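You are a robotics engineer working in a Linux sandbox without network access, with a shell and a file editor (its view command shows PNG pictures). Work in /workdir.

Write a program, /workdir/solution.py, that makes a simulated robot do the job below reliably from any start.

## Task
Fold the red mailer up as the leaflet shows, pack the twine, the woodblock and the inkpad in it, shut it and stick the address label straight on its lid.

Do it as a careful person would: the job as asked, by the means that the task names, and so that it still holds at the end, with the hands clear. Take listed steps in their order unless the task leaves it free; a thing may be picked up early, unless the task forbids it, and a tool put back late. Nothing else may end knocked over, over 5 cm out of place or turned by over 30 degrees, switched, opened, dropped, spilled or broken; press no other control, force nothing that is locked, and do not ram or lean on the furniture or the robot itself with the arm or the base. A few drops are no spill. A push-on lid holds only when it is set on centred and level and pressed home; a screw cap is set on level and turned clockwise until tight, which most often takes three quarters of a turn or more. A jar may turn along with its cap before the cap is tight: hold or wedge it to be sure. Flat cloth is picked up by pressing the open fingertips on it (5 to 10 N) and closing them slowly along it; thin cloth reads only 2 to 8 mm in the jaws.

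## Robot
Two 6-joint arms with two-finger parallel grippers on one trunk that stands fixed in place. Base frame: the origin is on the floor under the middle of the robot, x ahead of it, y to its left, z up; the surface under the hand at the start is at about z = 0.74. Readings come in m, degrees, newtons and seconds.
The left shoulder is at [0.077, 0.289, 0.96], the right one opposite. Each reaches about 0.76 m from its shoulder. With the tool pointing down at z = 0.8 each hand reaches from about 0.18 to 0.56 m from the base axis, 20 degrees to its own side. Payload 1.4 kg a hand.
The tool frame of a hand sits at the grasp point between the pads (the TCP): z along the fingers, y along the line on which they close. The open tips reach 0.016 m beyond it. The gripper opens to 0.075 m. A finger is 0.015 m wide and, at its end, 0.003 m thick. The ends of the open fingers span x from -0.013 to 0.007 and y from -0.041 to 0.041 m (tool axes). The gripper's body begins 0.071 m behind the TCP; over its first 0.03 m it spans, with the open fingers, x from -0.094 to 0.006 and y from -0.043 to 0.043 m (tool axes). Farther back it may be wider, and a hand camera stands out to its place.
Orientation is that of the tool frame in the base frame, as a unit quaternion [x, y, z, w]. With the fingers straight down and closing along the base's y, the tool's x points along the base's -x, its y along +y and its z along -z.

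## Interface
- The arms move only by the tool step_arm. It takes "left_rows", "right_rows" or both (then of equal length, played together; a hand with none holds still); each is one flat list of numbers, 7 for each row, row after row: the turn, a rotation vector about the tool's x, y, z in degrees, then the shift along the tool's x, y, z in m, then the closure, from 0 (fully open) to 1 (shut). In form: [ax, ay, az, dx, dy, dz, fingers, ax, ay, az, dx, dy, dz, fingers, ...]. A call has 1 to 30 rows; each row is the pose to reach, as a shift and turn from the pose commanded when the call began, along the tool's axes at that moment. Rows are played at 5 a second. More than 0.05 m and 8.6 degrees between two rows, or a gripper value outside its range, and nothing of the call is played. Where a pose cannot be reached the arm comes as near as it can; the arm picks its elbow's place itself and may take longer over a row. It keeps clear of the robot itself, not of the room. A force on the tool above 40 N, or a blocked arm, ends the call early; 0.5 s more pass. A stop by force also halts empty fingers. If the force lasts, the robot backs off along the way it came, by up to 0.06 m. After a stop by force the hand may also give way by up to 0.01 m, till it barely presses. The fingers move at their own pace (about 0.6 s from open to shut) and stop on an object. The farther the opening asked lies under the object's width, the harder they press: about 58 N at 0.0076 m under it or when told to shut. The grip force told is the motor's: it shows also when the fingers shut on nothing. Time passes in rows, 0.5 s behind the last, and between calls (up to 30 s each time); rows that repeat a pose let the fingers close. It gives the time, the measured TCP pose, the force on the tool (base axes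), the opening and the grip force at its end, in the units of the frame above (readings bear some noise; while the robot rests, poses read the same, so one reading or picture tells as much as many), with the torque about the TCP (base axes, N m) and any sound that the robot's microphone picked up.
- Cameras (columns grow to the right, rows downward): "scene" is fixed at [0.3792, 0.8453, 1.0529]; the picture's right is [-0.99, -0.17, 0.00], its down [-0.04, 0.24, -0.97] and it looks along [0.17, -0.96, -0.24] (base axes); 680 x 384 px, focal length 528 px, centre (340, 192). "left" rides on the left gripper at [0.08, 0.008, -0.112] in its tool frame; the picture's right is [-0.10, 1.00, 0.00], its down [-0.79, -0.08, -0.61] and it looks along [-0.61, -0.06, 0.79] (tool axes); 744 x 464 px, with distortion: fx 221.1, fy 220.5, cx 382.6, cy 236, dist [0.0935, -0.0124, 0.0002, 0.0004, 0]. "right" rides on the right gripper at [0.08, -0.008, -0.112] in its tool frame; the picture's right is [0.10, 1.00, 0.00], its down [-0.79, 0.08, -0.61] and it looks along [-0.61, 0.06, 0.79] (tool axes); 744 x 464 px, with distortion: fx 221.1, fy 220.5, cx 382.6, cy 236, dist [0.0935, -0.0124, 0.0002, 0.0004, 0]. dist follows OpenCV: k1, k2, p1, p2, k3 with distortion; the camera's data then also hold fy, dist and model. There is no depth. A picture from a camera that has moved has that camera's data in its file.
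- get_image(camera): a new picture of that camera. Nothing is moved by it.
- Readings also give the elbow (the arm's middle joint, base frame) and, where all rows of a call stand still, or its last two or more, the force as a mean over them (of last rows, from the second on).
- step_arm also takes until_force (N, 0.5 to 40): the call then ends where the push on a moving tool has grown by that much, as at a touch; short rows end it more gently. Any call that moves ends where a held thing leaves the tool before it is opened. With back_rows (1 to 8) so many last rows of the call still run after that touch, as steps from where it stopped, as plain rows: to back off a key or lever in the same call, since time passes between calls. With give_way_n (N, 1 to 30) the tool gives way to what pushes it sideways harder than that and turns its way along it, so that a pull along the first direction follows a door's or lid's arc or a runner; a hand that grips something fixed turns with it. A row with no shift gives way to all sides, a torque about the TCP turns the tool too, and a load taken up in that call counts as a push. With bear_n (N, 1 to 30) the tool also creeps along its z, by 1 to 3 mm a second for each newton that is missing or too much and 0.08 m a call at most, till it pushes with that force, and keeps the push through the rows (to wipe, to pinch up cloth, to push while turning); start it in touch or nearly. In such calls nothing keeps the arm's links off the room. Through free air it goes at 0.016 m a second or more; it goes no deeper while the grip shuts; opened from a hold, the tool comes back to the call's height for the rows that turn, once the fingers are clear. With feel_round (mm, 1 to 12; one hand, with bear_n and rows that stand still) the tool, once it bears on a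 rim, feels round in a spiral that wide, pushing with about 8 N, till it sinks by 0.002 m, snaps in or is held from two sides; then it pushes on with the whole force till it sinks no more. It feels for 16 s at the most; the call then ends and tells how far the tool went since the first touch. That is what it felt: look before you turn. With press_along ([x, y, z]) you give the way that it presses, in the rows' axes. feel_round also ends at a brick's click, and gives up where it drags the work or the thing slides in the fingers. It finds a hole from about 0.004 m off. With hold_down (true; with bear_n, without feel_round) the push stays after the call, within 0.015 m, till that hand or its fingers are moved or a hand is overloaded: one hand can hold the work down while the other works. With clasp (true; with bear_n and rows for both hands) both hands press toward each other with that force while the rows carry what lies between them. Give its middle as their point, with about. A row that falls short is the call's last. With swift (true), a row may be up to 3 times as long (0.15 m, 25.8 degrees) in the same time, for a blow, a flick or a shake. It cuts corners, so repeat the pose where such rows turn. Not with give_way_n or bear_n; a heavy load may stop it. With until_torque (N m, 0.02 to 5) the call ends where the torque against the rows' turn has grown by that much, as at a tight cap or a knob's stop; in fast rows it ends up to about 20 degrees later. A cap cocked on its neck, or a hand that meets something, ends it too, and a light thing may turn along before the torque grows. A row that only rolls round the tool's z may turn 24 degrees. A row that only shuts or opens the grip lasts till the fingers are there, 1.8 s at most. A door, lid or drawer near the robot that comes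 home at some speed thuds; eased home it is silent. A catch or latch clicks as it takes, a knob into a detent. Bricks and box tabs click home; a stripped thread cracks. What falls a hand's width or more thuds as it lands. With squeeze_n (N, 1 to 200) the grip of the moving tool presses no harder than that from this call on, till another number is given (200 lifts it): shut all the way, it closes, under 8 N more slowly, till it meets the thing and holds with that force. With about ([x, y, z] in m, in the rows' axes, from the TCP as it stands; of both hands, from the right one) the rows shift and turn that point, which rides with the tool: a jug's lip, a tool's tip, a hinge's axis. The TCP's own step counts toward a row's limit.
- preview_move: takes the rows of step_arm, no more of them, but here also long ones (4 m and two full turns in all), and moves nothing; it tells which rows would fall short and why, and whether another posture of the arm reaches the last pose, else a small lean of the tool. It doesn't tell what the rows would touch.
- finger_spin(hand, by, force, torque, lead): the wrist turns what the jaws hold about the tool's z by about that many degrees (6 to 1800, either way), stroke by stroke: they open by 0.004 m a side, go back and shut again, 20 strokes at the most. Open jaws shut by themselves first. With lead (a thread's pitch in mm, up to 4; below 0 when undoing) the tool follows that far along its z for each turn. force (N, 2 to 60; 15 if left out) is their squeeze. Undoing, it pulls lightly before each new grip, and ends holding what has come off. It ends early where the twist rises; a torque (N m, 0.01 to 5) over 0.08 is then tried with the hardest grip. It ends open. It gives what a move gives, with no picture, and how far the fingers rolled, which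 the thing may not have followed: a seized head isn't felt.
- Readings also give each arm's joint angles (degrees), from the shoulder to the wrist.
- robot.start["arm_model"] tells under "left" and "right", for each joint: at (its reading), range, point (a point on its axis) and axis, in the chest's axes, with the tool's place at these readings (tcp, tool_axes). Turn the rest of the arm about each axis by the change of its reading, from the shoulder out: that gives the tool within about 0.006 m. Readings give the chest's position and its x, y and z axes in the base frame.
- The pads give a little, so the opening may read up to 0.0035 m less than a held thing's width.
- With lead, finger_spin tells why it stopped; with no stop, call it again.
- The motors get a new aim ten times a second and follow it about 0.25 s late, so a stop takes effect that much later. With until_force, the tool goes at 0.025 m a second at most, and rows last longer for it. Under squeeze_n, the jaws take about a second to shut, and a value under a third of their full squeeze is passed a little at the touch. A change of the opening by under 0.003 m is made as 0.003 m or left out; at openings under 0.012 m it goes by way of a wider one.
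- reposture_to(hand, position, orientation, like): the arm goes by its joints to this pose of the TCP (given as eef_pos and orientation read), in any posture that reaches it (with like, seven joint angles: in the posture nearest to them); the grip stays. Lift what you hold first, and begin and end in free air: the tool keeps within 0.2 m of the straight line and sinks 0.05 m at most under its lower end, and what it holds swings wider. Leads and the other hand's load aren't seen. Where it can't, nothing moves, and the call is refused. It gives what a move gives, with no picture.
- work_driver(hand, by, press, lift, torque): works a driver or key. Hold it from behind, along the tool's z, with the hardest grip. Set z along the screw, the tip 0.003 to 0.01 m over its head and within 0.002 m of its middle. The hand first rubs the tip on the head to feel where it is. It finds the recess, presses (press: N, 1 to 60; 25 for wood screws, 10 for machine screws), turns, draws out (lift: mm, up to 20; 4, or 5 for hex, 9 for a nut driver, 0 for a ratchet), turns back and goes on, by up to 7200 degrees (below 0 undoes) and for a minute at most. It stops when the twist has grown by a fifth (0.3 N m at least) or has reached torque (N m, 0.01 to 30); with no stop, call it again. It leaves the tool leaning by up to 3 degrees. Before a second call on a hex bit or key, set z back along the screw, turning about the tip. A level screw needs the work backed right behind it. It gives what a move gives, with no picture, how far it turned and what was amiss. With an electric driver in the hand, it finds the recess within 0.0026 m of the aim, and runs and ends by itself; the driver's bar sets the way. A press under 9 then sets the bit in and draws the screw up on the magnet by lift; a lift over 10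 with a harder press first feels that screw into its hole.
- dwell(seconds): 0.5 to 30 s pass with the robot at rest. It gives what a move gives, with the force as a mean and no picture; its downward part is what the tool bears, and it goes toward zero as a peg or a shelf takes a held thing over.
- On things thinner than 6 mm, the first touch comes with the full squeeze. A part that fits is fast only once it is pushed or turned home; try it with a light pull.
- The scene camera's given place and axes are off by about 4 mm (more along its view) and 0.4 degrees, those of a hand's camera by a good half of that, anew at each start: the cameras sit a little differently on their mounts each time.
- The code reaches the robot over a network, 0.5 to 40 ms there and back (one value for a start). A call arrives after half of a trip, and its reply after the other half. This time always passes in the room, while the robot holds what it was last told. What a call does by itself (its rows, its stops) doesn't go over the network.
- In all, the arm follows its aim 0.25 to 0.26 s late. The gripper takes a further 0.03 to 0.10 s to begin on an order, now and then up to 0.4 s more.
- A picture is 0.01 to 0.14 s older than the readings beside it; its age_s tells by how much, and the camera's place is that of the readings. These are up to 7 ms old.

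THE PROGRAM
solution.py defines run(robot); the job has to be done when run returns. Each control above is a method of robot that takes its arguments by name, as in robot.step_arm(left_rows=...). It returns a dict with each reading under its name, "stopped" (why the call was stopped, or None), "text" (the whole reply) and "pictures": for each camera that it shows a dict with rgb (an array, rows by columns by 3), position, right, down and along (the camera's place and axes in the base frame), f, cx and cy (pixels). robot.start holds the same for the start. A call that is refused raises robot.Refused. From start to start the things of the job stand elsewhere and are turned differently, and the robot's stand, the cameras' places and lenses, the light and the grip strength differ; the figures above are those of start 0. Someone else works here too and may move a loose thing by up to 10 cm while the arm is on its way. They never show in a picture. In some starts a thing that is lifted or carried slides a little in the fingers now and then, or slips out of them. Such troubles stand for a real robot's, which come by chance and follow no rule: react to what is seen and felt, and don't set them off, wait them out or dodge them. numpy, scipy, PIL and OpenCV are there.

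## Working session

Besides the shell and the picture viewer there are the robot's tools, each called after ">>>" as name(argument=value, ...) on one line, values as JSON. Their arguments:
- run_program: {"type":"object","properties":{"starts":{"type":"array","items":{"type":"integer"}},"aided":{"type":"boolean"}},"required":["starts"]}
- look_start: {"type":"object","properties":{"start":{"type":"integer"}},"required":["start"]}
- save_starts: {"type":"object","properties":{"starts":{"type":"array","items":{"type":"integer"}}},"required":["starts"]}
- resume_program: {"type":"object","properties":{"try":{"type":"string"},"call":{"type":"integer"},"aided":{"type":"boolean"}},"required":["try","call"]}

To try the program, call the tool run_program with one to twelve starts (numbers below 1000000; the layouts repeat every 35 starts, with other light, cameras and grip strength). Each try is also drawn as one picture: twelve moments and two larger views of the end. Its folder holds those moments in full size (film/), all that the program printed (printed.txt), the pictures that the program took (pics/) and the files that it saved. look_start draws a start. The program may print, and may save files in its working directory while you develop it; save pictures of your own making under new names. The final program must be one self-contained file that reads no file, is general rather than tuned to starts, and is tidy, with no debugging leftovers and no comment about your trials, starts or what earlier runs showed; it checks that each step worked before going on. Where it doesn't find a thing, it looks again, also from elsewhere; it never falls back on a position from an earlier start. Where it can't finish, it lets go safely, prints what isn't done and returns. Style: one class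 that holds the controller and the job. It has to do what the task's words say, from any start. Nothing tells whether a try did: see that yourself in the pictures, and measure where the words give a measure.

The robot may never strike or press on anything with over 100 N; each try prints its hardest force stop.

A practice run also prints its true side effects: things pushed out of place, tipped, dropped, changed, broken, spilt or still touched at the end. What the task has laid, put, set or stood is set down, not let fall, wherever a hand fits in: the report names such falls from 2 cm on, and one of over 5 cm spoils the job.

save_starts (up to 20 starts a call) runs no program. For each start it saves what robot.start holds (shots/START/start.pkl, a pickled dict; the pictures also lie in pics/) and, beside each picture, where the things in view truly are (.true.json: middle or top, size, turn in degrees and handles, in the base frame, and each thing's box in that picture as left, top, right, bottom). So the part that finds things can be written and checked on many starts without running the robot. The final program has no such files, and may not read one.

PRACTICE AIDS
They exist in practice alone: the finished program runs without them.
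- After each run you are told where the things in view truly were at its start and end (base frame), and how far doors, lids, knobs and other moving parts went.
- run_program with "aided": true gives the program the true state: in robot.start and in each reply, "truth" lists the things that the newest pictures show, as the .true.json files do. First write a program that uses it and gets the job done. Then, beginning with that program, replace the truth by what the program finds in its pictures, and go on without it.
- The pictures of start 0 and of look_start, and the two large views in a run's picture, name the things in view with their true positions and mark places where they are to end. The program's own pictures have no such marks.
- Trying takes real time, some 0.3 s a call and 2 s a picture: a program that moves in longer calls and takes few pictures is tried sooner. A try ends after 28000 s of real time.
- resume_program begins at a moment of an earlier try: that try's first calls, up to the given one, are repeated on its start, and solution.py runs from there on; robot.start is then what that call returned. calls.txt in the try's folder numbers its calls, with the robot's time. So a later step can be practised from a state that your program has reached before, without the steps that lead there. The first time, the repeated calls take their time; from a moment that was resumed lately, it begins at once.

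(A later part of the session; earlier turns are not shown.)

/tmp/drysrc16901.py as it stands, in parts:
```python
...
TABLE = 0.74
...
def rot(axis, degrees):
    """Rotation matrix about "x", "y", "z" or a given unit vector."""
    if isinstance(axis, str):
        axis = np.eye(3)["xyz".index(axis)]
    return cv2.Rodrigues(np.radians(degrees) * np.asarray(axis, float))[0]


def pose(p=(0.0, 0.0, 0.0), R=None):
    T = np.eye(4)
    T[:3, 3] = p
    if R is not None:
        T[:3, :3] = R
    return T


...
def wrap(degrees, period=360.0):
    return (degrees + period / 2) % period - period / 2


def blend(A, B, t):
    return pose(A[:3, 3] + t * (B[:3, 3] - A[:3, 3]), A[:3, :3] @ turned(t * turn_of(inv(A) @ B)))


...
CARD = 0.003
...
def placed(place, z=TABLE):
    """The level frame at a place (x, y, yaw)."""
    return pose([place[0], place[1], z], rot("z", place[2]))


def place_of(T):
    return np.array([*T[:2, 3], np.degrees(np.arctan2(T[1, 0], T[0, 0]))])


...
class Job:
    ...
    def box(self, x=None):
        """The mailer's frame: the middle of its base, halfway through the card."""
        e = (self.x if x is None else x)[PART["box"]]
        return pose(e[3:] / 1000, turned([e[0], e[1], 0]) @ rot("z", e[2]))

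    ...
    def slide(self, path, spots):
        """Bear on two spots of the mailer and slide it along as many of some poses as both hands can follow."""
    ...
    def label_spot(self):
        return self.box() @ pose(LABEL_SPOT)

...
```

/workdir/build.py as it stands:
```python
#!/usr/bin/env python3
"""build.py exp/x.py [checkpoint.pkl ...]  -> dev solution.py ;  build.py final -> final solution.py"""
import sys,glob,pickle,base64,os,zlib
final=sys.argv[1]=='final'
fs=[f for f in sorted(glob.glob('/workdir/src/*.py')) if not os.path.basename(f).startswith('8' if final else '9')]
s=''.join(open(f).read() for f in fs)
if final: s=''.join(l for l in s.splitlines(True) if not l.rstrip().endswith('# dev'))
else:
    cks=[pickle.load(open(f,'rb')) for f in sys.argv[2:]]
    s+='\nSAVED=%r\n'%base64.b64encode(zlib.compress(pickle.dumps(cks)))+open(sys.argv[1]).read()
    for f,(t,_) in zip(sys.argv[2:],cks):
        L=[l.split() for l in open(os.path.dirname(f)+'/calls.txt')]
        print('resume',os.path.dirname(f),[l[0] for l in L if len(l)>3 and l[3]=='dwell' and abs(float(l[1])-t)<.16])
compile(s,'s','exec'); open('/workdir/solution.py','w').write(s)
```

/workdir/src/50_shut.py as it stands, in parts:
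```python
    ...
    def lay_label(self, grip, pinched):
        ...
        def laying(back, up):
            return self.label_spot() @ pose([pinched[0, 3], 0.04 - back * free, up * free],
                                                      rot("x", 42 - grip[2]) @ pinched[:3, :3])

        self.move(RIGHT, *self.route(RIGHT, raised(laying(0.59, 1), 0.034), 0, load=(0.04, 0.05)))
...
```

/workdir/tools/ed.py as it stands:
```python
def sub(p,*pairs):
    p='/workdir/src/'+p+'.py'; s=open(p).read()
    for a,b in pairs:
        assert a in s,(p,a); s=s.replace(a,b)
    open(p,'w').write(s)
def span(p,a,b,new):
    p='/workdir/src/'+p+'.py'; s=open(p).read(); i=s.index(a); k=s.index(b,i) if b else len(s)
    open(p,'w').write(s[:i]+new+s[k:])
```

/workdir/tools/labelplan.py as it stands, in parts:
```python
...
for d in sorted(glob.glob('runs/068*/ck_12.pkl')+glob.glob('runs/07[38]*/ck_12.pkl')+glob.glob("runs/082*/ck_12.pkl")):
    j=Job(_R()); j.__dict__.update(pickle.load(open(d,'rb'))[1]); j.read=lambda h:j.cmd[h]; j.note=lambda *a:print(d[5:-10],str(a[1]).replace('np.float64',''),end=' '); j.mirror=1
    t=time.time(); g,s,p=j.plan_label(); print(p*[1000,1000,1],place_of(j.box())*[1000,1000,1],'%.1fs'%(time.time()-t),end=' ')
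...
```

```bash
cd /workdir && cat src/30_fold.py
```

```text
    # ------------------------------------------------------------------ folding

    def pry(self, hand, edge, side, lean, span):
        """Bend a flat flap up far enough for a finger to get under it.

        The outer finger slides along the table against the flap's edge, the inner one then bears on the card behind
        the crease, a span away, and the hand rolls over it. side is 1 if the card lies toward the lid from the edge."""
        rim = self.at([*edge, -1.5])
        into = side * rim[:3, 1]

        def station(finger, spot, gap, roll, push=0.0, bear=0.0):
            """The inner (1) or outer (-1) finger is at a spot."""
            tip = pose(spot, rim[:3, :3] @ rot("x", side * roll) @ rot("y", -lean)) @ pose([0, -finger * side * gap / 2, 0])
            return self.pushing(hand, tip, push * into - bear * UP, spot)

        spot = rim[:3, 3] - 0.009 * into
        self.go(hand, station(-1, spot + 0.015 * UP, span, -8), span)
        self.move(hand, station(-1, spot, span, -8, 0, 3), None, station(-1, rim[:3, 3], span, -7, 7, 3), None, speed=0.05)
        self.say('landed', hands=[hand])  # dev
        spot = np.array([*apply(self.tip(hand), [0, side * span / 2, 0])[:2], TABLE + CARD])
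        self.move(hand, station(1, spot, span, -3, 8, 6), station(1, spot, span, -2, 9, 18), None, (None, span - 0.004), None)
        self.say('closed', hands=[hand])  # dev
        for roll in (7, 14, 21, 28):
            width = self.now[f"{hand}_finger_gap"] - 0.001
            spot[:2] = apply(self.tip(hand), [0, side * width / 2, 0])[:2]
            self.move(hand, (station(1, spot, width, roll, 9, 18), width - 0.003), speed=0.04)
            self.say('roll', hands=[hand])  # dev
        self.wait(2)
        self.move(hand, (station(1, spot - 0.002 * UP, OPEN, roll), OPEN), None, station(1, spot + 0.02 * UP, OPEN, 16))
        self.say('pried', hands=[hand])  # dev

    def behind(self, wall, x, angle, radius, tilt, off=3):
        """Fingertips behind the front (-1) or back (1) wall when it stands at an angle."""
        c, s = cos_sin(angle)
        return self.at([x, wall * (56.5 + radius * c + off * s), radius * s - off * c], 0, 0, -wall * tilt)

    def recheck(self, *scan, mm=3):
        """Look again with both hands' cameras, as the mailer may have shifted."""
        self.box_moved(mm, mm / 2)
        return self.look(scan=scan)

    def looks_rather(self, views, *states):
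        """Whether pictures fit any of some other states of the creases clearly better than the estimate."""
        scores = [sum(overlap(view, panel_frames(self.box(), {**self.angles(), **state})) for view in views)
                  for state in ({}, *states)]
        self.note('rather', np.array(scores) - scores[0])  # dev
        return max(scores) > scores[0] + 50

    def hold_down(self, hand, *station):
        """Bear on the card hard enough for the other hand to work on it."""
        self.go(hand, raised(self.at(*station), 0.03))
        self.recheck()
        self.press(hand, self.at(*station), 22)
        self.recheck(mm=1.5)

    def slip_under(self, hand, x, edge, tilt, height):
        """Pass the lower of the open fingers under an edge that is raised to a height. Gives that finger's offset."""
        way, z = np.sign(edge), np.clip(height / 2, 3, 7)
        lower = pose([0, -0.014 * way, 0])
        outside, near, inside = (self.at([x, edge + far * way, z], 0, 0, -way * tilt) @ lower for far in (18, 6, -11))
        self.move(hand, (raised(outside, 0.002), 0.028), near, speed=0.05)
        self.say('near', hands=[hand])  # dev
        self.move(hand, self.ahead(hand, near), self.ahead(hand, inside), speed=0.05)
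        self.say('under', hands=[hand])  # dev
        return lower

    def wall_stroke(self, wall, angles):
        """Stations for the hand that pushes the front (-1) or back (1) wall through some angles."""
        return [self.pushing(LEFT if wall > 0 else RIGHT,
                             self.behind(wall, 22, angle, 46, np.interp(angle, (80, 150), (44, 36))),
                             np.interp(angle, (50, 140, 160), (2, 9, 16)) * self.way([0, *cos_sin(90 + wall * angle)]))
                for angle in angles]

    def push_wall(self, hand, wall):
        """Push a wall that is partly up past square, while the other hand bears on the base, and stay behind it."""
        self.move(hand, (self.at([22, 104 * wall, 12], 0, 0, -44 * wall), 0), self.at([22, 84 * wall, 15], 0, 0, -44 * wall),
                  *self.wall_stroke(wall, (85, 108, 130)), None, None, speed=0.09)
        self.say('held', hands=HANDS)  # dev
        self.move(hand, self.behind(wall, 22, 100, 47, 42), self.behind(wall, 22, 35, 55, 44), speed=0.12)
        self.lift(OTHER[hand])
        name = "back" if wall > 0 else "front"
        self.expect(name, 65, 4)
        self.recheck((name, 10, 95), *[("lid", -30, 25)] * (wall > 0), mm=5)

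    def raise_front(self):
        """Pry the front wall off the table, get a finger under it and fold it up."""
        for _ in range(6):
            if self.angles()["front"] < 6.5:
                self.go(RIGHT, self.at([30, -100, 60], 0, 0, 15), OPEN)
                self.hold_down(LEFT, [20, 135, 2], 0, 0, -30)
                self.pry(RIGHT, (30, -114), 1, 12, 0.068)
                self.lift(LEFT)
            self.go(RIGHT, self.at([22, -132, 30], 0, 0, 45), 0.028)
            self.recheck(("front", 0, 40))
            if self.angles()["front"] < 6.5:
                continue
            self.hold_down(LEFT, [22, 25, 2], 0, 0, -25)
            lower = self.slip_under(RIGHT, 22, -114, 45, 57 * cos_sin(self.angles()["front"])[1])
            self.move(RIGHT, *[self.pushing(RIGHT, self.behind(-1, 22, angle, 43, 45, 2) @ lower,
                                            self.way([0, *(2 + angle / 16) * cos_sin(90 - angle)]))
                               for angle in (22, 45, 60, 78)], None, None, speed=0.07)
            self.say('lifted', hands=[RIGHT])  # dev
            self.move(RIGHT, self.behind(-1, 22, 45, 53, 45) @ lower, self.at([22, -128, 20], 0, 0, 45) @ lower,
                      (self.at([22, -128, 14], 0, 0, 44), 0), speed=0.1)
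            self.expect("front", 30, 4)
            self.recheck(("front", 0, 60))
            if self.angles()["front"] > 16:
                self.push_wall(RIGHT, -1)
                if self.angles()["front"] > 50:
                    return
            else:
                self.expect("front", 6, 2)
                self.lift(LEFT)
        raise Trouble("the front wall would not come up")

    def lift_lid(self):
        """Take the lid by its loosened tuck flap and draw it upright, and the back wall with it."""
        lower = self.slip_under(LEFT, 0, 274, 48, 51 * cos_sin(self.angles()["tuck"])[1])
        self.move(LEFT, self.behind(1, 0, 10, 201, 48) @ lower, self.behind(1, 0, 22, 199, 48) @ lower, speed=0.1)
        self.move(LEFT, (self.behind(1, 0, 23, 199, 48), 0), None, None, speed=0.04)
        self.say('grip', hands=[LEFT])  # dev
        if self.now["left_finger_gap"] < 0.001:
            return
        radius = norm(1000 * apply(inv(self.box()), self.tip(LEFT)[:3, 3]) - [0, 56.5, 0])
        self.move(LEFT, *[self.pushing(LEFT, self.behind(1, 0, angle, radius, tilt) @ pose(R=rot("y", (45 - angle) / 3.5)),
                                       self.way([0, *4 * cos_sin(angle)]))
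                          for angle, tilt in ((45, 40), (65, 28), (85, 18), (98, 10))], None, None, speed=0.1)
        self.say('up', hands=HANDS)  # dev
        self.move(LEFT, self.tip(LEFT), (None, 0.04), None, self.behind(1, 0, 70, radius, 30),
                  self.behind(1, 0, 45, radius + 40, 40), speed=0.12)
        for crease, angle in (("back", 44), ("lid", 3), ("tuck", 0)):
            self.expect(crease, angle, 4)
        self.recheck(("back", 5, 65), ("lid", -5, 30))

    def raise_back(self):
        for _ in range(6):
            if self.angles()["back"] < 8:
                self.go(LEFT, self.at([0, 245, 60]), OPEN)
            self.hold_down(RIGHT, [10, -14, 2], 0, 0, 16)
            if self.angles()["back"] < 8:
                if self.angles()["tuck"] < 12:
                    self.pry(LEFT, (-35, 275), -1, 0, 0.063)
                self.go(LEFT, self.at([0, 286, 36], 0, 0, -48), 0.028)
                self.recheck(("tuck", 0, 30))
                if self.angles()["tuck"] > 6:
                    self.lift_lid()
            if self.angles()["back"] < 8:
                self.lift(RIGHT)
                continue
            self.move(LEFT, (self.behind(1, 22, np.clip(self.angles()["back"] - 20, 3, 25), 225, 45), 0))
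            self.push_wall(LEFT, 1)
            if self.angles()["back"] > 50:
                return
        raise Trouble("the back wall would not come up")

    def square_walls(self):
        """Push both walls toward each other, far past square, so that they spring back to square."""
        walls = {"back": (LEFT, 1), "front": (RIGHT, -1)}
        beyond = dict.fromkeys(walls, 22)
        for _ in range(4):
            self.go(RIGHT, self.behind(-1, 22, 40, 60, 44))
            self.recheck()
            self.play({hand: [self.behind(wall, 22, self.angles()[name] - 12, 46, 44)] for name, (hand, wall) in walls.items()})
            self.play({hand: self.wall_stroke(wall, (85, 105, 125, 140)) for hand, wall in walls.values()}, speed=0.05)
            for share in (0.3, 0.55, 0.8, 1):
                if max(norm(self.now[f"{hand}_contact_force"]) for hand in HANDS) < 31:
                    self.play({hand: [*self.wall_stroke(wall, [140 + share * beyond[name]]), None]
                               for name, (hand, wall) in walls.items()}, speed=0.015)
            self.wait(4)
            self.say('held', hands=HANDS)  # dev
            self.play({hand: [self.behind(wall, 22, *station) for station in ((135, 47, 36), (105, 50, 40), (50, 80, 44))]
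                       for hand, wall in walls.values()}, speed=0.1)
            for name in walls:
                self.expect(name, 88, 4)
                for side in HANDS:
                    self.expect(f"{side} {name} ear", -15, 8)
            self.expect("lid", -15, 5)
            self.recheck(("back", 40, 105), ("front", 40, 105), ("lid", -35, 25), mm=5)
            if min(self.angles()[name] for name in walls) > 83.5:
                return
            for name in walls:
                beyond[name] += np.clip(87 - self.angles()[name], -5, 7)
        if min(self.angles()[name] for name in walls) < 80:
            raise Trouble("the walls would not stay up")

    def grip_card(self, hand, where, gap, back):
        """Close the fingers on a panel. where: gives the fingertips' pose from the present estimate."""
        for _ in range(3):
            self.go(hand, where() @ pose([0, 0, -back]), gap)
            self.recheck()
            self.move(hand, where() @ pose([0, 0, -0.8 * back]), where(), speed=0.1)
            self.fingers(hand, 0)
            self.say('grip', hands=[hand])  # dev
            if self.now[f"{hand}_finger_gap"] > 0.001:
                return
            self.let_go(hand, gap, back)
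        raise Trouble(f"the {hand} hand could not get hold of the mailer")

    def grip_front(self, hand):
        def where():
            c, s = cos_sin(self.angles()["front"])
            return self.at([-50, -56.5 - 35 * c, 25 * s], 0, 27, -2)

        self.grip_card(hand, where, 0.034, 0.052)

    def grip_side(self, hand):
        self.grip_card(hand, lambda: self.at([85, 0, 22], 90, 30), 0.03, 0.06)

    def shift(self, hand, site, held):
        """Slide the mailer to a site by a panel that a hand holds at a given pose."""
        if not self.lies_at(self.sites[site]):
            first, last = self.box(), placed(self.sites[site], TABLE + CARD / 2)
            self.move(hand, *[blend(first, last, t) @ inv(first) @ held for t in np.linspace(0, 1, 9)], None, speed=0.1)
            self.box_moved(6, 4, self.sites[site])

    def stand_by(self, hand):
        """Put a hand where its camera sees its side of the mailer."""
        self.go(hand, self.at([150, -20, 110], 135, 25, 15))

    def fold_ear(self, hand, wall):
        """Sweep an ear in, far past square so that it springs back to square."""
        name, way = f"{hand} {wall} ear", 1 if wall == "back" else -1
        for further in (0, 3, 6, 6):
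            if self.angles()[name] > 84:
                return
            stations = [self.pushing(hand, self.at([x, y + way * further * (angle > 150), z], *turn),
                                     self.way([*-cos_sin(way * (90 - angle)), 0]) * (1 + angle / 80))
                        for angle, (x, y, z), *turn in EAR_STROKES[wall]]
            self.go(hand, stations[0])
            self.move(hand, *stations, speed=0.07)
            self.wait(2)
            self.say('ear', hands=[hand])  # dev
            self.move(hand, *stations[-2:1:-1], stations[2] @ pose([0, 0, -0.04]), speed=0.12)
            self.expect(name, 90, 8)
            self.stand_by(hand)
            self.recheck((name, -40, 120), (wall, 60, 100), mm=4)
        if self.angles()[name] < 70:
            raise Trouble(f"the {name} would not stay in")

    def straighten_back(self, hand):
        """Draw the back wall, which gives way while its ear is folded, upright again by that ear."""
        def on_ear(angle, ear):
            wall = panel_frames(self.box(), {"back": angle})["back"] @ pose([0, 0.0565, 0], rot("x", -90))
            return self.at([*[85, 0] + 36 * cos_sin(-ear), 24], 90, 36, 0, wall)

        for _ in range(3):
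            if self.angles()["back"] > 80:
                return
            self.grip_card(hand, lambda: on_ear(self.angles()["back"], self.angles()[f"{hand} back ear"]), 0.036, 0.05)
            self.move(hand, on_ear(88, 92), self.pushing(hand, on_ear(94, 92), -3 * UP), None, speed=0.04)
            self.say('upright', hands=[hand])  # dev
            self.move(hand, (None, 0.03), None, self.tip(hand) @ pose([0, 0, -0.06]), speed=0.12)
            self.expect("back", 86, 3)
            self.stand_by(hand)
            self.recheck(("back", 60, 100))
        if self.angles()["back"] < 76:
            raise Trouble("the back wall would not stay upright")

    def astride(self, x, z, gap, tilt, y=0.0, lean=30.0):
        """A station across a side wall: the tip of the finger that is nearer the middle of the box is at x, z."""
        return self.at([x, y, z], 90, lean, tilt) @ pose([0, -self.mirror * gap / 2000, 0]), gap / 1000

    def past(self, crease, radius, angle, *station):
        """Such a station behind a flap that stands at an angle about a crease (x, z)."""
        return self.astride(*np.add(crease, radius * cos_sin(angle) + 3 * cos_sin(angle - 90)), *station)

    def raise_side(self, hand, slant):
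        """Get a finger under a side flap, while the other hand tips the mailer, and raise it. Returns whether it is up."""
        holder, parts = OTHER[hand], [f"{hand} {part}" for part in ("outer", "top", "inner")]
        level, edge = self.aim(holder), self.at([-88, 0, 0])[:3, 3]
        self.go(hand, *self.astride(228, 14, 0, 45, -25, 10))
        self.move(holder, pose(edge, rot(self.way([0, 1, 0]), -slant * self.mirror)) @ pose(-edge) @ self.tip(holder), None)
        self.say('tipped')  # dev
        self.move(hand, *[self.astride(x, 8, 0, 45, -25, 10) for x in (222, 198)], self.past((88, 0), 108, 18, 0, 45, -25, 10),
                  speed=0.1)
        self.move(holder, level, None)
        self.say('under', hands=[hand])  # dev
        self.move(hand, *[self.past((88, 0), 106, *station) for station in
                          ((35, 0, 45, -25, 15), (55, 10, 45, -20, 25), (75, 30, 40, -10, 30), (90, 45, 35))], speed=0.1)
        self.say('r90', hands=[hand])  # dev
        for part, angle in zip(parts, (84, 6, 6)):
            self.expect(part, angle, 5)
        if not self.looks_rather([self.view(camera) for camera in HANDS], dict.fromkeys(parts, 0)):
            return True
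        for part in parts:
            self.expect(part, 0, 2)
        self.stand_by(hand)
        self.recheck(("back", 60, 100), *[(f"{hand} {wall} ear", -40, 120) for wall in EAR_STROKES], mm=8)
        return False

    def roll_side(self, hand):
        """Roll a raised side flap over the ears."""
        self.move(hand, *[self.past((88, 58), 49, *station) for station in
                          ((112, 50, 30), (135, 54, 25), (158, 56, 20), (180, 56, 14))], speed=0.08)
        self.say('r180', hands=[hand])  # dev
        for angle, tilt in ((195, 7), (210, 1), (228, -1), (246, -1)):
            gap = 8.5 - 43 * cos_sin(angle)[0] - 3 * cos_sin(angle)[1]
            self.move(hand, self.past((81.5, 58), 43, angle, gap, tilt), speed=0.05)
        self.say('r246', hands=[hand])  # dev
        for part in ("outer", "top", "inner", "front ear", "back ear"):
            self.expect(f"{hand} {part}", 90, 1)

    def prop_back(self):
        """Hold the back wall upright by the lid, as its ear may keep the first wall's tabs from their slots."""
        self.mirror = -1
        self.let_go(LEFT, 0.03)
        self.grip_card(LEFT, lambda: self.on_lid(self.lid()), 0.055, 0.085)
        self.move(LEFT, self.pushing(LEFT, self.on_lid(self.lid(-5)), self.way([0, -2, -8])), speed=0.05)
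        self.say('propped', hands=HANDS)  # dev
        self.expect("back", 90, 2)
        self.mirror = 1

    def seat(self, hand):
        """Stroke a rolled wall's tabs into their slots, with a grip light enough to slide, and press it home."""
        tabs = 4 if self.seated else 2
        for attempt in range(14):
            self.move(hand, (self.at([85, 0, 18], 90, 30), 0.0082), None, None, speed=0.04)
            self.say('squeezed', hands=[hand])  # dev
            if attempt == 6 and not self.seated:
                self.prop_back()
            if self.now[f"{hand}_grip_force"] < 26 or attempt % 4 == 3:
                self.move(hand, self.at([85, 0, 6], 90, 30), None, speed=0.04)
                self.say('stroked', hands=[hand])  # dev
            self.move(hand, (None, 0.014), None, self.at([85, 0, 22], 90, 30), speed=0.06)
            if self.clicks >= tabs:
                break
        self.let_go(hand, 0.018, 0.055)
        for y, force in ((0, 25), (12, 31), (-12, 31)):
            tips = [self.at([81.5, y, 61], heading, lean) for heading in (150, 135, 45) for lean in (5, 15, 25)]
            self.press(hand, tips[np.argmax(self.ease(hand, tips, 0, PANELS).clip(None, 0.02))], force)
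            self.wait(0.5)
            self.say('holding', hands=[hand])  # dev
            self.lift(hand)
            if self.clicks >= tabs:
                self.seated = True
                return
        raise Trouble(f"the tabs of the {hand} wall would not click home")

    def fold_side(self, hand, hold):
        """Fold the ears of one side and roll its wall over them. hold: the other hand's station, mirrored likewise."""
        holder, self.mirror = OTHER[hand], -SIDE[hand]
        self.park(hand)
        self.shift(holder, hand, raised(self.at(*hold), 0.002))
        self.move(holder, self.pushing(holder, self.at(*hold), -9 * UP), None)
        self.stand_by(hand)
        self.recheck(mm=6)
        for slant in (8, 9, 11, 13):
            for wall in EAR_STROKES:
                self.fold_ear(hand, wall)
            if not self.seated:
                self.straighten_back(hand)
            if self.raise_side(hand, slant):
                break
        else:
            raise Trouble(f"the {hand} wall would not come up")
        self.roll_side(hand)
        self.seat(hand)

    def fold_right(self):
        self.park(RIGHT)
        self.grip_front(LEFT)
        self.fold_side(RIGHT, ([-50, -56.5, 23], 0, 27))

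    def fold_left(self):
        self.grip_side(RIGHT)
        self.let_go(LEFT, 0.03, 0.085)
        self.fold_side(LEFT, ([-85, 0, 22], 90, 30))
        self.mirror = 1
        self.park(LEFT)
        self.shift(RIGHT, "lid", self.at([85, 0, 24], 90, 30))
        self.let_go(RIGHT, 0.025, 0.07)
        self.look(*HANDS, "scene")
```

```bash
cd /workdir && python3 - <<'E'
import sys
sys.path.insert(0,'tools')
from ed import *
sub('50_shut',('''        for _ in range(4):
            if abs(wrap(place_of(self.box())[2] - place[2])) > 5:
                self.slide([blend(self.box(), placed(place, TABLE + CARD / 2), t) for t in np.linspace(0.2, 1, 5)],
                           [(x, y, 60) for x in (-85, 85) for y in (-35, 0, 35)])
''','''        for height in (56, 55, 53, 52):
            if abs(wrap(place_of(self.box())[2] - place[2])) > 5:
                self.slide([blend(self.box(), placed(place, TABLE + CARD / 2), t) for t in np.linspace(0.2, 1, 5)],
                           [(x, y, height) for x in (-80, 80) for y in (-35, 0, 35)])
'''),('''            return self.label_spot() @ pose([pinched[0, 3], 0.04 - back * free, up * free],
                                                      rot("x", 42 - grip[2]) @ pinched[:3, :3])
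''','''            point = pinched[0, 3], 0.04 - back * free, up * free
            return self.label_spot() @ pose(point, rot("x", 42 - grip[2]) @ pinched[:3, :3])
'''))
E
cat exp/all.py; python3 build.py exp/all.py runs/090_start160/ck_12.pkl runs/090_start114/ck_12.pkl
```

```text
def experiment(j):
    j.seated=bool(j.seated); j.chain()
resume runs/090_start160 ['471']
resume runs/090_start114 ['463']
```

>>> resume_program(try="runs/090_start160", call=471, aided=true)

```text
start 160: the program ran to its end; ended at 911 s after 66 calls; force stops 1, the hardest at 40 N; side effects: none; picture: runs/095_start160/film.png
truly, at the start (base frame, m): red mailer middle [0.342, -0.207, 0.741], turned -93.0 degrees; twine middle [0.48, 0.134, 0.749], turned -164.0 degrees; red mailer inside top [0.346, -0.207, 0.743], turned -93.0 degrees; woodblock middle [0.263, 0.134, 0.749], turned -42.0 degrees; inkpad middle [0.42, 0.067, 0.749], turned 165.0 degrees; address label middle [0.237, -0.465, 0.815], turned -110.0 degrees; red mailer front wall middle [0.257, -0.203, 0.741], turned to 0.0 degrees (shut 90.0, open 0.0); red mailer right outer wall middle [0.337, -0.324, 0.741], turned to -0.0 degrees (shut 90.0, open 0.0); red mailer right front ear middle [0.253, -0.313, 0.741], turned to -0.0 degrees (shut 90.0, open 0.0); red mailer right wall top middle [0.335, -0.356, 0.741], turned to 0.0 degrees (shut 90.0, open 0.0); red mailer back wall middle [0.428, -0.211, 0.741], turned to -0.0 degrees (shut 90.0, open 0.0); red mailer right back ear middle [0.421, -0.32, 0.741], turned to 0.0 degrees (shut 90.0, open 0.0); red mailer right inner wall middle [0.334, -0.388, 0.741], turned to 0.0 degrees (shut 90.0, open 0.0); red mailer left front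 ear middle [0.263, -0.093, 0.741], turned to -0.0 degrees (shut 90.0, open 0.0); red mailer left outer wall middle [0.347, -0.089, 0.741], turned to -0.0 degrees (shut 90.0, open 0.0); red mailer left back ear middle [0.431, -0.101, 0.741], turned to 0.0 degrees (shut 90.0, open 0.0)
truly, at the end (base frame, m): address label middle [0.425, -0.044, 0.799], turned -96.0 degrees; label feeder middle [0.275, -0.475, 0.777], turned -112.0 degrees; red mailer right wall top middle [0.42, -0.105, 0.8], turned to 80.8 degrees (shut 90.0, open 0.0); red mailer right outer wall middle [0.42, -0.108, 0.771], turned to 89.6 degrees (shut 90.0, open 0.0); red mailer right inner wall middle [0.421, -0.101, 0.772], turned to 98.4 degrees (shut 90.0, open 0.0); red mailer left wall top middle [0.435, 0.065, 0.8], turned to 84.3 degrees (shut 90.0, open 0.0); red mailer left outer wall middle [0.435, 0.068, 0.771], turned to 89.5 degrees (shut 90.0, open 0.0); red mailer left inner wall middle [0.435, 0.061, 0.772], turned to 94.9 degrees (shut 90.0, open 0.0); red mailer lid middle [0.428, -0.02, 0.797], turned to 91.5 degrees (shut 90.0, open 0.0); red mailer front wall middle [0.371, -0.015, 0.77], turned to 89.3 degrees (shut 90.0, open 0.0)
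truly, parts that move: red mailer front wall turns from 90 (shut) to 0 (open) degrees: 0 at the start, 0 to 153.4 on the way, 89.3 at the end; red mailer right outer wall turns from 90 (shut) to 0 (open) degrees: -0 at the start, -0 to 90.4 on the way, 89.6 at the end; red mailer right front ear turns from 90 (shut) to 0 (open) degrees: -0 at the start, -46 to 161.2 on the way, 89.5 at the end; red mailer right wall top turns from 90 (shut) to 0 (open) degrees: 0 at the start, 0 to 99.5 on the way, 80.8 at the end; red mailer back wall turns from 90 (shut) to 0 (open) degrees: -0 at the start, -0.1 to 155.4 on the way, 90.9 at the end; red mailer right back ear turns from 90 (shut) to 0 (open) degrees: 0 at the start, -53.3 to 165.8 on the way, 89.5 at the end; red mailer right inner wall turns from 90 (shut) to 0 (open) degrees: 0 at the start, 0 to 109.6 on the way, 98.4 at the end; red mailer left front ear turns from 90 (shut) to 0 (open) degrees: -0 at the start, -46 to 166.2 on the way, 89.5 at the end
```

>>> resume_program(try="runs/090_start114", call=463, aided=true)

```text
start 114: the program ran to its end; ended at 888 s after 55 calls; force stops 0; side effects: none; picture: runs/096_start114/film.png
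truly, at the start (base frame, m): red mailer middle [0.548, -0.07, 0.741], turned 115.0 degrees; twine middle [0.733, 0.188, 0.749], turned -88.0 degrees; red mailer inside top [0.544, -0.072, 0.743], turned 115.0 degrees; woodblock middle [0.604, 0.172, 0.749], turned 47.0 degrees; inkpad middle [0.401, 0.165, 0.749], turned -62.0 degrees; address label middle [0.442, -0.442, 0.815], turned -129.0 degrees; red mailer tuck flap middle [0.321, -0.174, 0.741], turned to -0.0 degrees (shut 90.0, open 0.0); red mailer left lid wing middle [0.434, -0.23, 0.741], turned to 0.0 degrees (shut 90.0, open 0.0); red mailer lid middle [0.394, -0.141, 0.741], turned to -0.0 degrees (shut 90.0, open 0.0); red mailer back wall middle [0.47, -0.106, 0.741], turned to -0.0 degrees (shut 90.0, open 0.0); red mailer left back ear middle [0.517, -0.205, 0.741], turned to 0.0 degrees (shut 90.0, open 0.0); red mailer right lid wing middle [0.352, -0.052, 0.741], turned to 0.0 degrees (shut 90.0, open 0.0); red mailer right back ear middle [0.425, -0.005, 0.741], turned to 0.0 degrees (shut 90.0, open 0.0); red mailer left outer wall middle [0.597, -0.177, 0.741], turned to -0.0 degrees (shut 90.0, open 0.0); red mailer left wall top middle [0.61, -0.206, 0.741], turned to 0.0 degrees (shut 90.0, open 0.0); label feeder middle [0.475, -0.469, 0.777], turned -129.0 degrees
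truly, at the end (base frame, m): red mailer middle [0.453, 0.001, 0.741], turned -53.0 degrees; address label middle [0.457, -0.015, 0.799], turned -52.0 degrees; label feeder middle [0.475, -0.469, 0.777], turned -129.0 degrees; red mailer left wall top middle [0.402, 0.069, 0.8], turned to 86.7 degrees (shut 90.0, open 0.0); red mailer left outer wall middle [0.4, 0.072, 0.771], turned to 89.5 degrees (shut 90.0, open 0.0); red mailer left inner wall middle [0.404, 0.066, 0.771], turned to 92.6 degrees (shut 90.0, open 0.0); red mailer right wall top middle [0.504, -0.067, 0.8], turned to 85.5 degrees (shut 90.0, open 0.0); red mailer front wall middle [0.407, -0.033, 0.77], turned to 89.4 degrees (shut 90.0, open 0.0); red mailer tuck flap middle [0.41, -0.031, 0.769], turned to 88.0 degrees (shut 90.0, open 0.0); red mailer right outer wall middle [0.506, -0.07, 0.771], turned to 89.5 degrees (shut 90.0, open 0.0); red mailer right inner wall middle [0.501, -0.064, 0.772], turned to 93.8 degrees (shut 90.0, open 0.0); red mailer lid middle [0.453, 0.001, 0.797], turned to 91.5 degrees (shut 90.0, open 0.0); red mailer back wall middle [0.498, 0.035, 0.771], turned to 90.9 degrees (shut 90.0, open 0.0)
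truly, parts that move: red mailer tuck flap turns from 90 (shut) to 0 (open) degrees: -0 at the start, -19.5 to 116 on the way, 88 at the end; red mailer left lid wing turns from 90 (shut) to 0 (open) degrees: 0 at the start, 0 to 172 on the way, 103.3 at the end; red mailer lid turns from 90 (shut) to 0 (open) degrees: -0 at the start, -39.8 to 91.5 on the way, 91.5 at the end; red mailer back wall turns from 90 (shut) to 0 (open) degrees: -0 at the start, -0.1 to 154.7 on the way, 90.9 at the end; red mailer left back ear turns from 90 (shut) to 0 (open) degrees: 0 at the start, -51 to 172 on the way, 89.5 at the end; red mailer right lid wing turns from 90 (shut) to 0 (open) degrees: 0 at the start, -1 to 172 on the way, 102 at the end; red mailer right back ear turns from 90 (shut) to 0 (open) degrees: 0 at the start, -51 to 164.6 on the way, 89.5 at the end; red mailer left outer wall turns from 90 (shut) to 0 (open) degrees: -0 at the start, -0.1 to 90.5 on the way, 89.5 at the end
```

```bash
cd /workdir && cut -c1-200 runs/095_start160/log.txt | sed 's/np.float64//g'; echo;  cut -c1-200 runs/096_start114/log.txt | sed 's/np.float64//g' | head -12
```

```text
[767] ===== 12 stick the label on real 0
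[778]  seen label 0.84 [240 -462] err [4 3] 0 z815 tilt0
[778] label plan ((-0.005), (180, -20, 30), (0.06), (-95.0))
[790] shoved [-2 35 -8] [-16.6, 7.1, 4.7]
[794]  seen label 0.87 [297 -484] err [2 0] 0 z815 tilt0
[794] label plan ((0.006), (0, -10, 38), (0.06), (-50.0))
[804] shoved [-3 20 -5] [-14.6, 3.2, 13.1]
[808]  seen label 0.88 [336 -498] err [2 0] 0 z815 tilt0
[808] label plan ((0.012), (180, 0, 38), (0.0), (-95.0))
[819]  seen label 0.85 [339 -496] err [5 2] 1 z815 tilt0
   !![822] stopped in row 5 (right hand): the force on the tool passed its limit at 40 N ;  take_label<stick_label
[824] pinched: front 89 tuck 89 Lfe 90 Lbe 90 Louter 90 Ltop 84 Linner 95 Lwing 103   |r [477 -79 84] F[-1 -1 1] g0.2/55
[824] pinch [1 -25 11] 48
[827] peeled:    |r [471 -97 179] F[-0 0 -2] g0.2/55
[838] laid: back 91 lid 91 Rfe 90 Rbe 90 Router 90 Rtop 81 Rinner 98 Rwing 102   |r [20 -25 67] F[0 2 2] g0.2/55
[838] dabs 0.008
[846] pinned:  |box [428 -20 -95 0]  |l [19 14 60] F[-0 2 9] g0.0/42 |r [22 -23 67] F[-1 1 1] g0.2/55
[856] dabs 0.060
[876] dabbed:   
[878]  seen label 0.99 [426 -45] err [1 -1] 0 z799 tilt2
[878] REACH right [-30 77 14 98 93 -10] -19.75972189232523 shove_feeder<stick_lab
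[885] REACH right [-30 77 14 98 93 -9] -18.19970340602649 settle<shove_feeder<st
[886] REACH right [-30 77 14 97 93 -9] -16.84129795330448 settle<shove_feeder<st
[887] REACH right [-30 77 14 98 93 -9] -17.572416908398246 settle<shove_feeder<st
[887] REACH right [-30 81 14 95 93 -10] -15.195702212764706 shove_feeder<stick_lab
[894] shoved [0 -7 -20] [15.8, -6.9, 7.2]
[910] DONE
[910] END real 140: front 89 lid 92 Lfe 90 Louter 90 Ltop 84 Linner 95 Rfe 90 Rbe 90 Router 90 Rtop 81 Rinner 98 Rwing 102  
  rel twi [20 25 12] -124 t0 woo [-30 -4 12] 87 t0 ink [22 -24 12] 89 t0 add [24 -1 59] -1 t2

[774] ===== 12 stick the label on real 0
[784]  seen label 0.80 [440 -441] err [-2 1] 1 z815 tilt0
[784] label plan ((0.016), (0, 0, 45), (0.0), (-50.0))
[799] slid: Lbe 90 Louter 90 Ltop 87 Linner 93 Lwing 103 Rfe 90 Router 90 Rtop 86 Rinner 94 Rwing 102 |box [455 0 -56 0]  |l [-87 -36 57] F[-1 7 14] g0.0/46 |r [78 2 55] F[3 -8 6] g0.0/45
[815]  seen label 0.77 [438 -448] err [-4 -7] -2 z815 tilt0
[820] pinched: front 89 back 91 lid 92 tuck 88   |r [326 -282 84] F[2 1 2] g0.4/59
[820] pinch [-1 -26 10] 51
[823] peeled:    |r [307 -287 177] F[1 -0 -2] g0.4/59
[832] laid:    |r [17 -26 68] F[-0 0 1] g0.4/59
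[832] dabs 0.032
[841] pinned:    |l [17 17 56] F[-3 -1 7] g0.0/45 |r [17 -25 67] F[-1 0 1] g0.4/59
[852] dabs 0.060
```

```bash
cd /workdir && awk '$2>817 && $2<828' runs/095_start160/calls.txt | cut -c1-200; grep -H "force on the tool" runs/08[2-9]*/log.txt runs/09*/log.txt | sed 's/the force on the tool passed its limit//; s/runs.//; s/.log.txt//' | cut -c1-150
```

```text
488 818.7 s step_arm
489 818.7 s get_image
490 820.0 s step_arm
491 820.9 s step_arm
492 822.4 s step_arm
493 823.1 s reposture_to
494 823.8 s reposture_to
495 827.2 s step_arm
082_start45:   !![732] stopped in row 5 (right hand):  at 40 N ;  take_label<stick_label
082_start46:   !![119] stopped in row 4 (left hand):  at 45 N ;  pick_up<transfer<set_a
082_start46:   !![122] stopped in row 1 (left hand):  at 50 N ;  settle<pick_up<transfe
082_start46:   !![125] stopped in row 1 (left hand):  at 50 N ;  settle<pick_up<transfe
082_start46:   !![128] stopped in row 1 (left hand):  at 51 N ;  settle<pick_up<transfe
083_start67:   !![206] stopped in row 1 (right hand):  at 40 N ;  pry<raise_back<chain<e
086_start129:   !![450] stopped in row 3 (right hand):  at 46 N ;  seat<fold_side<fold_ri
086_start129:   !![457] stopped in row 3 (right hand):  at 42 N ;  seat<fold_side<fold_ri
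090_start114:   !![836] stopped in row 5 (right hand):  at 46 N ;  take_label<stick_label
090_start156:   !![287] stopped in row 12 (right hand):  at 40 N ;  push_wall<raise_back<c
090_start166:   !![361] stopped in row 14 (left hand):  at 40 N ;  square_walls<chain<exp
090_start166:   !![378] stopped in row 13 (left hand):  at 44 N ;  square_walls<chain<exp
090_start166:   !![395] stopped in row 14 (left hand):  at 48 N ;  square_walls<chain<exp
090_start166:   !![412] stopped in row 14 (left hand):  at 51 N ;  square_walls<chain<exp
095_start160:   !![822] stopped in row 5 (right hand):  at 40 N ;  take_label<stick_label
```

```bash
cd /workdir && cat src/03_things.py src/04_table.py
```

```text
def oblong(width, depth, y=0.0):
    return (np.array([(-1, -1), (1, -1), (1, 1), (-1, 1)]) * [width / 2, depth / 2] + [0, y]) / 1000


def oval(width, depth, turn=0.0):
    return cos_sin(np.arange(0, 360, 20)).T * [width, depth] / 2000 @ rot("z", turn)[:2, :2].T


# What the things look like: height, colour around them, colour of their sides, and the shapes on top.
WOOD, SLATE, RED = (215, 175, 128), (62, 65, 72), (130, 40, 35)
LABEL = [(oblong(60, 80), (242, 242, 242)), (oblong(42, 14, -25), (150, 150, 150))]
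GLARE = oblong(30, 30), (205, 225, 215)
THINGS = {
    "twine": (0.018, WOOD, (140, 95, 25), [(oval(47, 47), (245, 230, 215)), (oval(8.5, 8.5), (70, 65, 60))]),
    "woodblock": (0.018, WOOD, (115, 82, 50), [(oblong(50, 36), (250, 222, 170)), (oval(40, 10, 22), (135, 148, 100))]),
    "inkpad": (0.018, WOOD, (50, 70, 55), [(oblong(33, 33), (75, 135, 105))]),
    "label": (FEEDER, SLATE, SLATE, [(oblong(80, 70, 40), SLATE), *LABEL]),
    "stuck label": (0.0, WOOD, WOOD, LABEL),
}

# The goods: width between the fingers, turns at which they can be gripped, slot in the mailer (mm).
GOODS = {
    "twine": (0.047, range(0, 360, 20), (19, 25)),
    "woodblock": (0.036, (0, 180), (-30, -3)),
    "inkpad": (0.034, (0, 90, 180, 270), (23, -22)),
}


def placed(place, z=TABLE):
    """The level frame at a place (x, y, yaw)."""
    return pose([place[0], place[1], z], rot("z", place[2]))


def place_of(T):
    return np.array([*T[:2, 3], np.degrees(np.arctan2(T[1, 0], T[0, 0]))])


def feeder_block(label):
    """The frame and half sizes of a block around the feeder that holds the label at a place."""
    return placed(label, TABLE + FEEDER / 2) @ pose([0, 0.031, 0]), np.array([0.06, 0.072, FEEDER / 2])


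def ground_grid(centre, half, step, z):
    """Points of a level square; columns run along x and rows along y."""
    run = np.arange(-round(half / step), round(half / step) + 1) * step
    x, y = np.meshgrid(centre[0] + run, centre[1] + run)
    return np.stack([x, y, np.full_like(x, z)], -1)


def paint(image, corners, colour):
    cv2.fillConvexPoly(image, cv2.convexHull((np.clip(corners, -3e4, 3e4) * 16).astype(np.int32)), colour, 8, 4)


def stencil(shapes, half, step, ground):
    """A small picture of convex shapes (outline, colour), laid out like a ground grid."""
    size = 2 * round(half / step) + 1
    image = np.full((4 * size, 4 * size, len(ground)), ground, np.float32)
    for outline, colour in shapes:
        paint(image, outline / step * 4 + 2 * size - 0.5, colour)
    return cv2.resize(image, (size, size), interpolation=cv2.INTER_AREA)


def disc(radius):
    return cv2.getStructuringElement(cv2.MORPH_ELLIPSE, (2 * round(radius) + 1,) * 2)


def blur(image, sigma):
    return cv2.GaussianBlur(image, (0, 0), sigma)


def yellowness(rgb):
    return (rgb[..., 1] - rgb[..., 2]) / (rgb[..., 1] + rgb[..., 2] + 12)


def is_wood(rgb, darkest=95):
    return (np.abs(yellowness(rgb) - 0.19) < 0.115) & (np.abs(redness(rgb) - 0.1) < 0.1) & (rgb[..., 0] > darkest)


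def is_paper(rgb):
    return (rgb.min(-1) > 120) & (rgb.min(-1) > 0.8 * rgb.max(-1))


def robot_mask(rgb):
    """1 on and around large dark grey patches, such as the arms."""
    grey = (rgb.max(-1) < 125) & (yellowness(rgb) < 0.08) & (redness(rgb) < 0.22)
    return cv2.dilate(cv2.erode(grey.astype(np.uint8), disc(2)), disc(7))


def card_evidence(rgb):
    """1 where the card shows, -1 where the table shows, about 0 where something else may hide the card."""
    return is_card(rgb).astype(np.float32) - np.maximum(is_wood(rgb, 25), (rgb[..., 1] > 120) * np.float32(0.3))


def straighten(view):
    """Evidence for the card's inner and its deeper red outer face, in small pictures without the lens's distortion,
    with their focal length and centre."""
    focal, centre = (350, (225, 128)) if view["camera"] == "scene" else (110, (160, 110))
    x, y = np.meshgrid(*(np.arange(-c, c + 1) / focal for c in centre))
    rgb = sample(view["rgb"], project(view, apply(view["pose"], np.stack([x, y, np.ones_like(x)], -1))))
    outside = is_card(rgb) * ((redness(rgb) - 0.475) * 10).clip(-0.5, 0.5)
    return (card_evidence(rgb) - outside.clip(0), card_evidence(rgb) + outside.clip(None, 0)), focal, centre


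def overlap(view, frames):
    """The card evidence of a picture, summed over the model's silhouette."""
    evidence, focal, centre = view["straight"]
    mask = np.zeros(evidence[0].shape, np.uint8)
    seen = {name: inv(view["pose"]) @ frame for name, frame in frames.items()}
    faces = [(PANELS[name][3] @ T[:3, :2].T + T[:3, 3], T[:3, 2] @ T[:3, 3] > 0) for name, T in seen.items()]
    for corners, outside in sorted(faces, key=lambda face: (face[1], -norm(face[0].mean(0)))):
        ahead = corners[:, 2] > 0.01
        if not ahead.all():
            cuts = [a + (b - a) * (0.01 - a[2]) / (b[2] - a[2]) for a in corners[ahead] for b in corners[~ahead]]
            corners = np.array([*corners[ahead], *cuts])
        if len(corners):
            paint(mask, corners[:, :2] / corners[:, 2:] * focal + centre, 1 + int(outside))
    return float(evidence[0][mask == 1].sum() + evidence[1][mask == 2].sum())


def card_to_wood(rgb):
    """A picture with the card in the table's colour, so that a thing looks the same on either."""
    return np.where(is_card(rgb)[..., None], (rgb[..., :1] * np.float32(WOOD) / 165).clip(0, 255), rgb)


def tones(rgb):
    """Brightness and hue, such that exposure and colour cast only add a constant."""
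    return np.log(rgb + 40) @ np.float32([[1 / 3, 2.5, 0], [1 / 3, -2.5, 1.5], [1 / 3, 0, -1.5]])


def match_thing(view, name, centre, half, step, yaws, level, boxed):
    """The best likeness (up to 1) of a thing in a picture within a square, and its place."""
    height, around, side, shapes = THINGS[name]
    eye, outline = view["pose"][:3, 3], shapes[0][0]
    foot = (eye[:2] - centre[:2]) * height / (eye[2] - level)
    rim = 0.01
    size = norm(outline, axis=1).max() + rim
    grid = ground_grid(centre, half + size, step, level + height)
    rgb = sample(view["rgb"], project(view, grid))
    rgb, around = (rgb, RED) if boxed else (card_to_wood(rgb), around)
    seen = tones(blur(rgb, 0.0015 / step))
    exposure = max(1, np.median(rgb[..., 2]) / around[2]) if around == WOOD else 1
    best, white = (-1.0, None), view["rgb"][::4, ::4].max((0, 1)).clip(220)
    for yaw, glare in product(yaws, ([], [GLARE]) if name == "inkpad" else ([],)):
        top = [(shape @ rot("z", yaw)[:2, :2].T, colour) for shape, colour in shapes + glare]
        body = np.r_[top[0][0], top[0][0] + foot]
        cover = stencil([(body, 1)], size, step, (0,))
        light = exposure * (1 - 0.6 * (name in GOODS) * blur(cover, 0.006 / step) * (1 - cover))
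        model = stencil([(body, side)] + top, size, step, around) * light[..., None]
        model = tones(blur(np.minimum(model, white), 0.0015 / step))
        mask = cv2.dilate(stencil([(shape, 1) for shape, _ in top], size, step, (0,)).round(), disc(rim / step))
        mean, square = (cv2.filter2D(image, -1, mask / mask.sum()) for image in (seen, (seen ** 2).sum(-1)))
        model = (model - model[mask > 0].mean(0)) * mask[..., None]
        shared = sum(cv2.filter2D(seen[..., k], -1, model[..., k] / mask.sum()) for k in range(3))
        edge = slice(len(mask) // 2, -(len(mask) // 2))
        likeness = (2 * shared / (square - (mean ** 2).sum(-1) + (model ** 2).sum() / mask.sum()))[edge, edge]
        spot = np.unravel_index(likeness.argmax(), likeness.shape)
        if likeness[spot] > best[0]:
            best = float(likeness[spot]), np.array([*grid[edge, edge][spot][:2], yaw])
    return best


def find_thing(view, name, centre, half, level=TABLE, boxed=False):
    """Search a picture for a thing, coarsely and then finely. Gives the likeness and the place."""
    yaws, step = {"twine": ([0], 0.003), "woodblock": (range(0, 180, 20), 0.0025),
                  "inkpad": (range(0, 90, 15), 0.003)}.get(name, (range(0, 360, 15), 0.006))
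    _, place = match_thing(view, name, centre, half, step, yaws, level, boxed)
    for turns, half, step in (((-12, -8, -4, 0, 4, 8, 12), 2 * step, step / 2), ((-2, -1, 0, 1, 2), step, step / 4)):
        turns = place[2] + np.array(turns if len(yaws) > 1 else yaws)
        likeness, place = match_thing(view, name, place, half, step, turns, level, boxed)
    return likeness, place


def find_blank(views):
    """The flat blank's place, and the share of its area that speaks for it."""
    step, reach = 0.006, 0.31
    grid = ground_grid((0.45, 0.0), 0.6, step, TABLE + CARD)
    evidence = np.mean([card_evidence(sample(view["rgb"], project(view, grid))) for view in views], 0)
    best = -1.0, None
    for yaw in range(-180, 180, 5):
        turn = rot("z", yaw)[:2, :2]
        card = stencil([(panel[3] @ turn.T, 1) for panel in PANELS.values()], reach, step, (0,))
        share = cv2.filter2D(evidence, -1, (2 * card - cv2.dilate(card, disc(5))) / card.sum(), borderType=0)
        spot = np.unravel_index(share.argmax(), share.shape)
        if share[spot] > best[0]:
            best = float(share[spot]), np.array([*grid[spot][:2], yaw])
    return best


MAP_STEP = 0.005
MAP = ground_grid((0.5, -0.1), 0.65, MAP_STEP, TABLE)


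def map_distance(mask):
    """For each cell of the map, how far away the marked cells are (below 0 among them)."""
    outside, inside = (cv2.distanceTransform(m.astype(np.uint8), cv2.DIST_L2, 5) for m in (~mask, mask))
    return (MAP_STEP * (outside - inside)).clip(-1, 1)


def map_value(layer, points):
    cells = np.rint((np.asarray(points)[..., :2] - MAP[0, 0, :2]) / MAP_STEP).astype(int).clip(0, len(MAP) - 1)
    return layer[cells[..., 1], cells[..., 0]]


def map_table(views, inside, known):
    """Maps of how far each spot is from the table's edge, from anything lying on it, and from anything tall.

    inside: points that are surely on the table; known: cells under things that are kept track of elsewhere."""
    pictures = np.array([sample(view["rgb"], project(view, MAP)) for view in views])
    wood, card, seen = is_wood(pictures), is_card(pictures), pictures.max(-1) > 85
    warmth = np.log((pictures[..., 1] - pictures[..., 2]).clip(0) + 15)
    best = -np.inf, None
    for turn in np.arange(-60, 60.1, 2):
        total, edges = 0, []
        for normal in (cos_sin(turn), cos_sin(turn - 90)):
            shift = np.rint(2.4 * normal[::-1]).astype(int)
            inner, outer = (lambda a, s=s: np.roll(a, s * shift, (1, 2)) for s in (-1, 1))
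            valid = inner(wood) & outer(seen & ~card)
            drop = ((inner(warmth) - outer(warmth)).clip(-0.3, 0.3) * valid).sum(0) / (valid.sum(0) + 1.5)
            depth = MAP[..., :2] @ normal - (inside @ normal).min()
            near = (depth > -0.35) & (depth < -0.01)
            votes = np.bincount((-depth[near] / 0.01).astype(int), drop[near])
            total += votes.max()
            edges.append(depth + 0.01 * (votes.argmax() + 0.5))
        if total > best[0]:
            best = total, np.min(edges, 0)
    edge = best[1]
    covered = (wood.sum(0) < 0.15 * seen.sum(0)) & (edge > 0.02) & ~known
    tall = covered & (is_paper(pictures).sum(0) > 0.3 * seen.sum(0))
    low, tall = (cv2.morphologyEx(m.astype(np.uint8), cv2.MORPH_OPEN, disc(5)) > 0 for m in (covered, tall))
    return {"edge": edge, "low": map_distance(low), "tall": map_distance(tall)}
```

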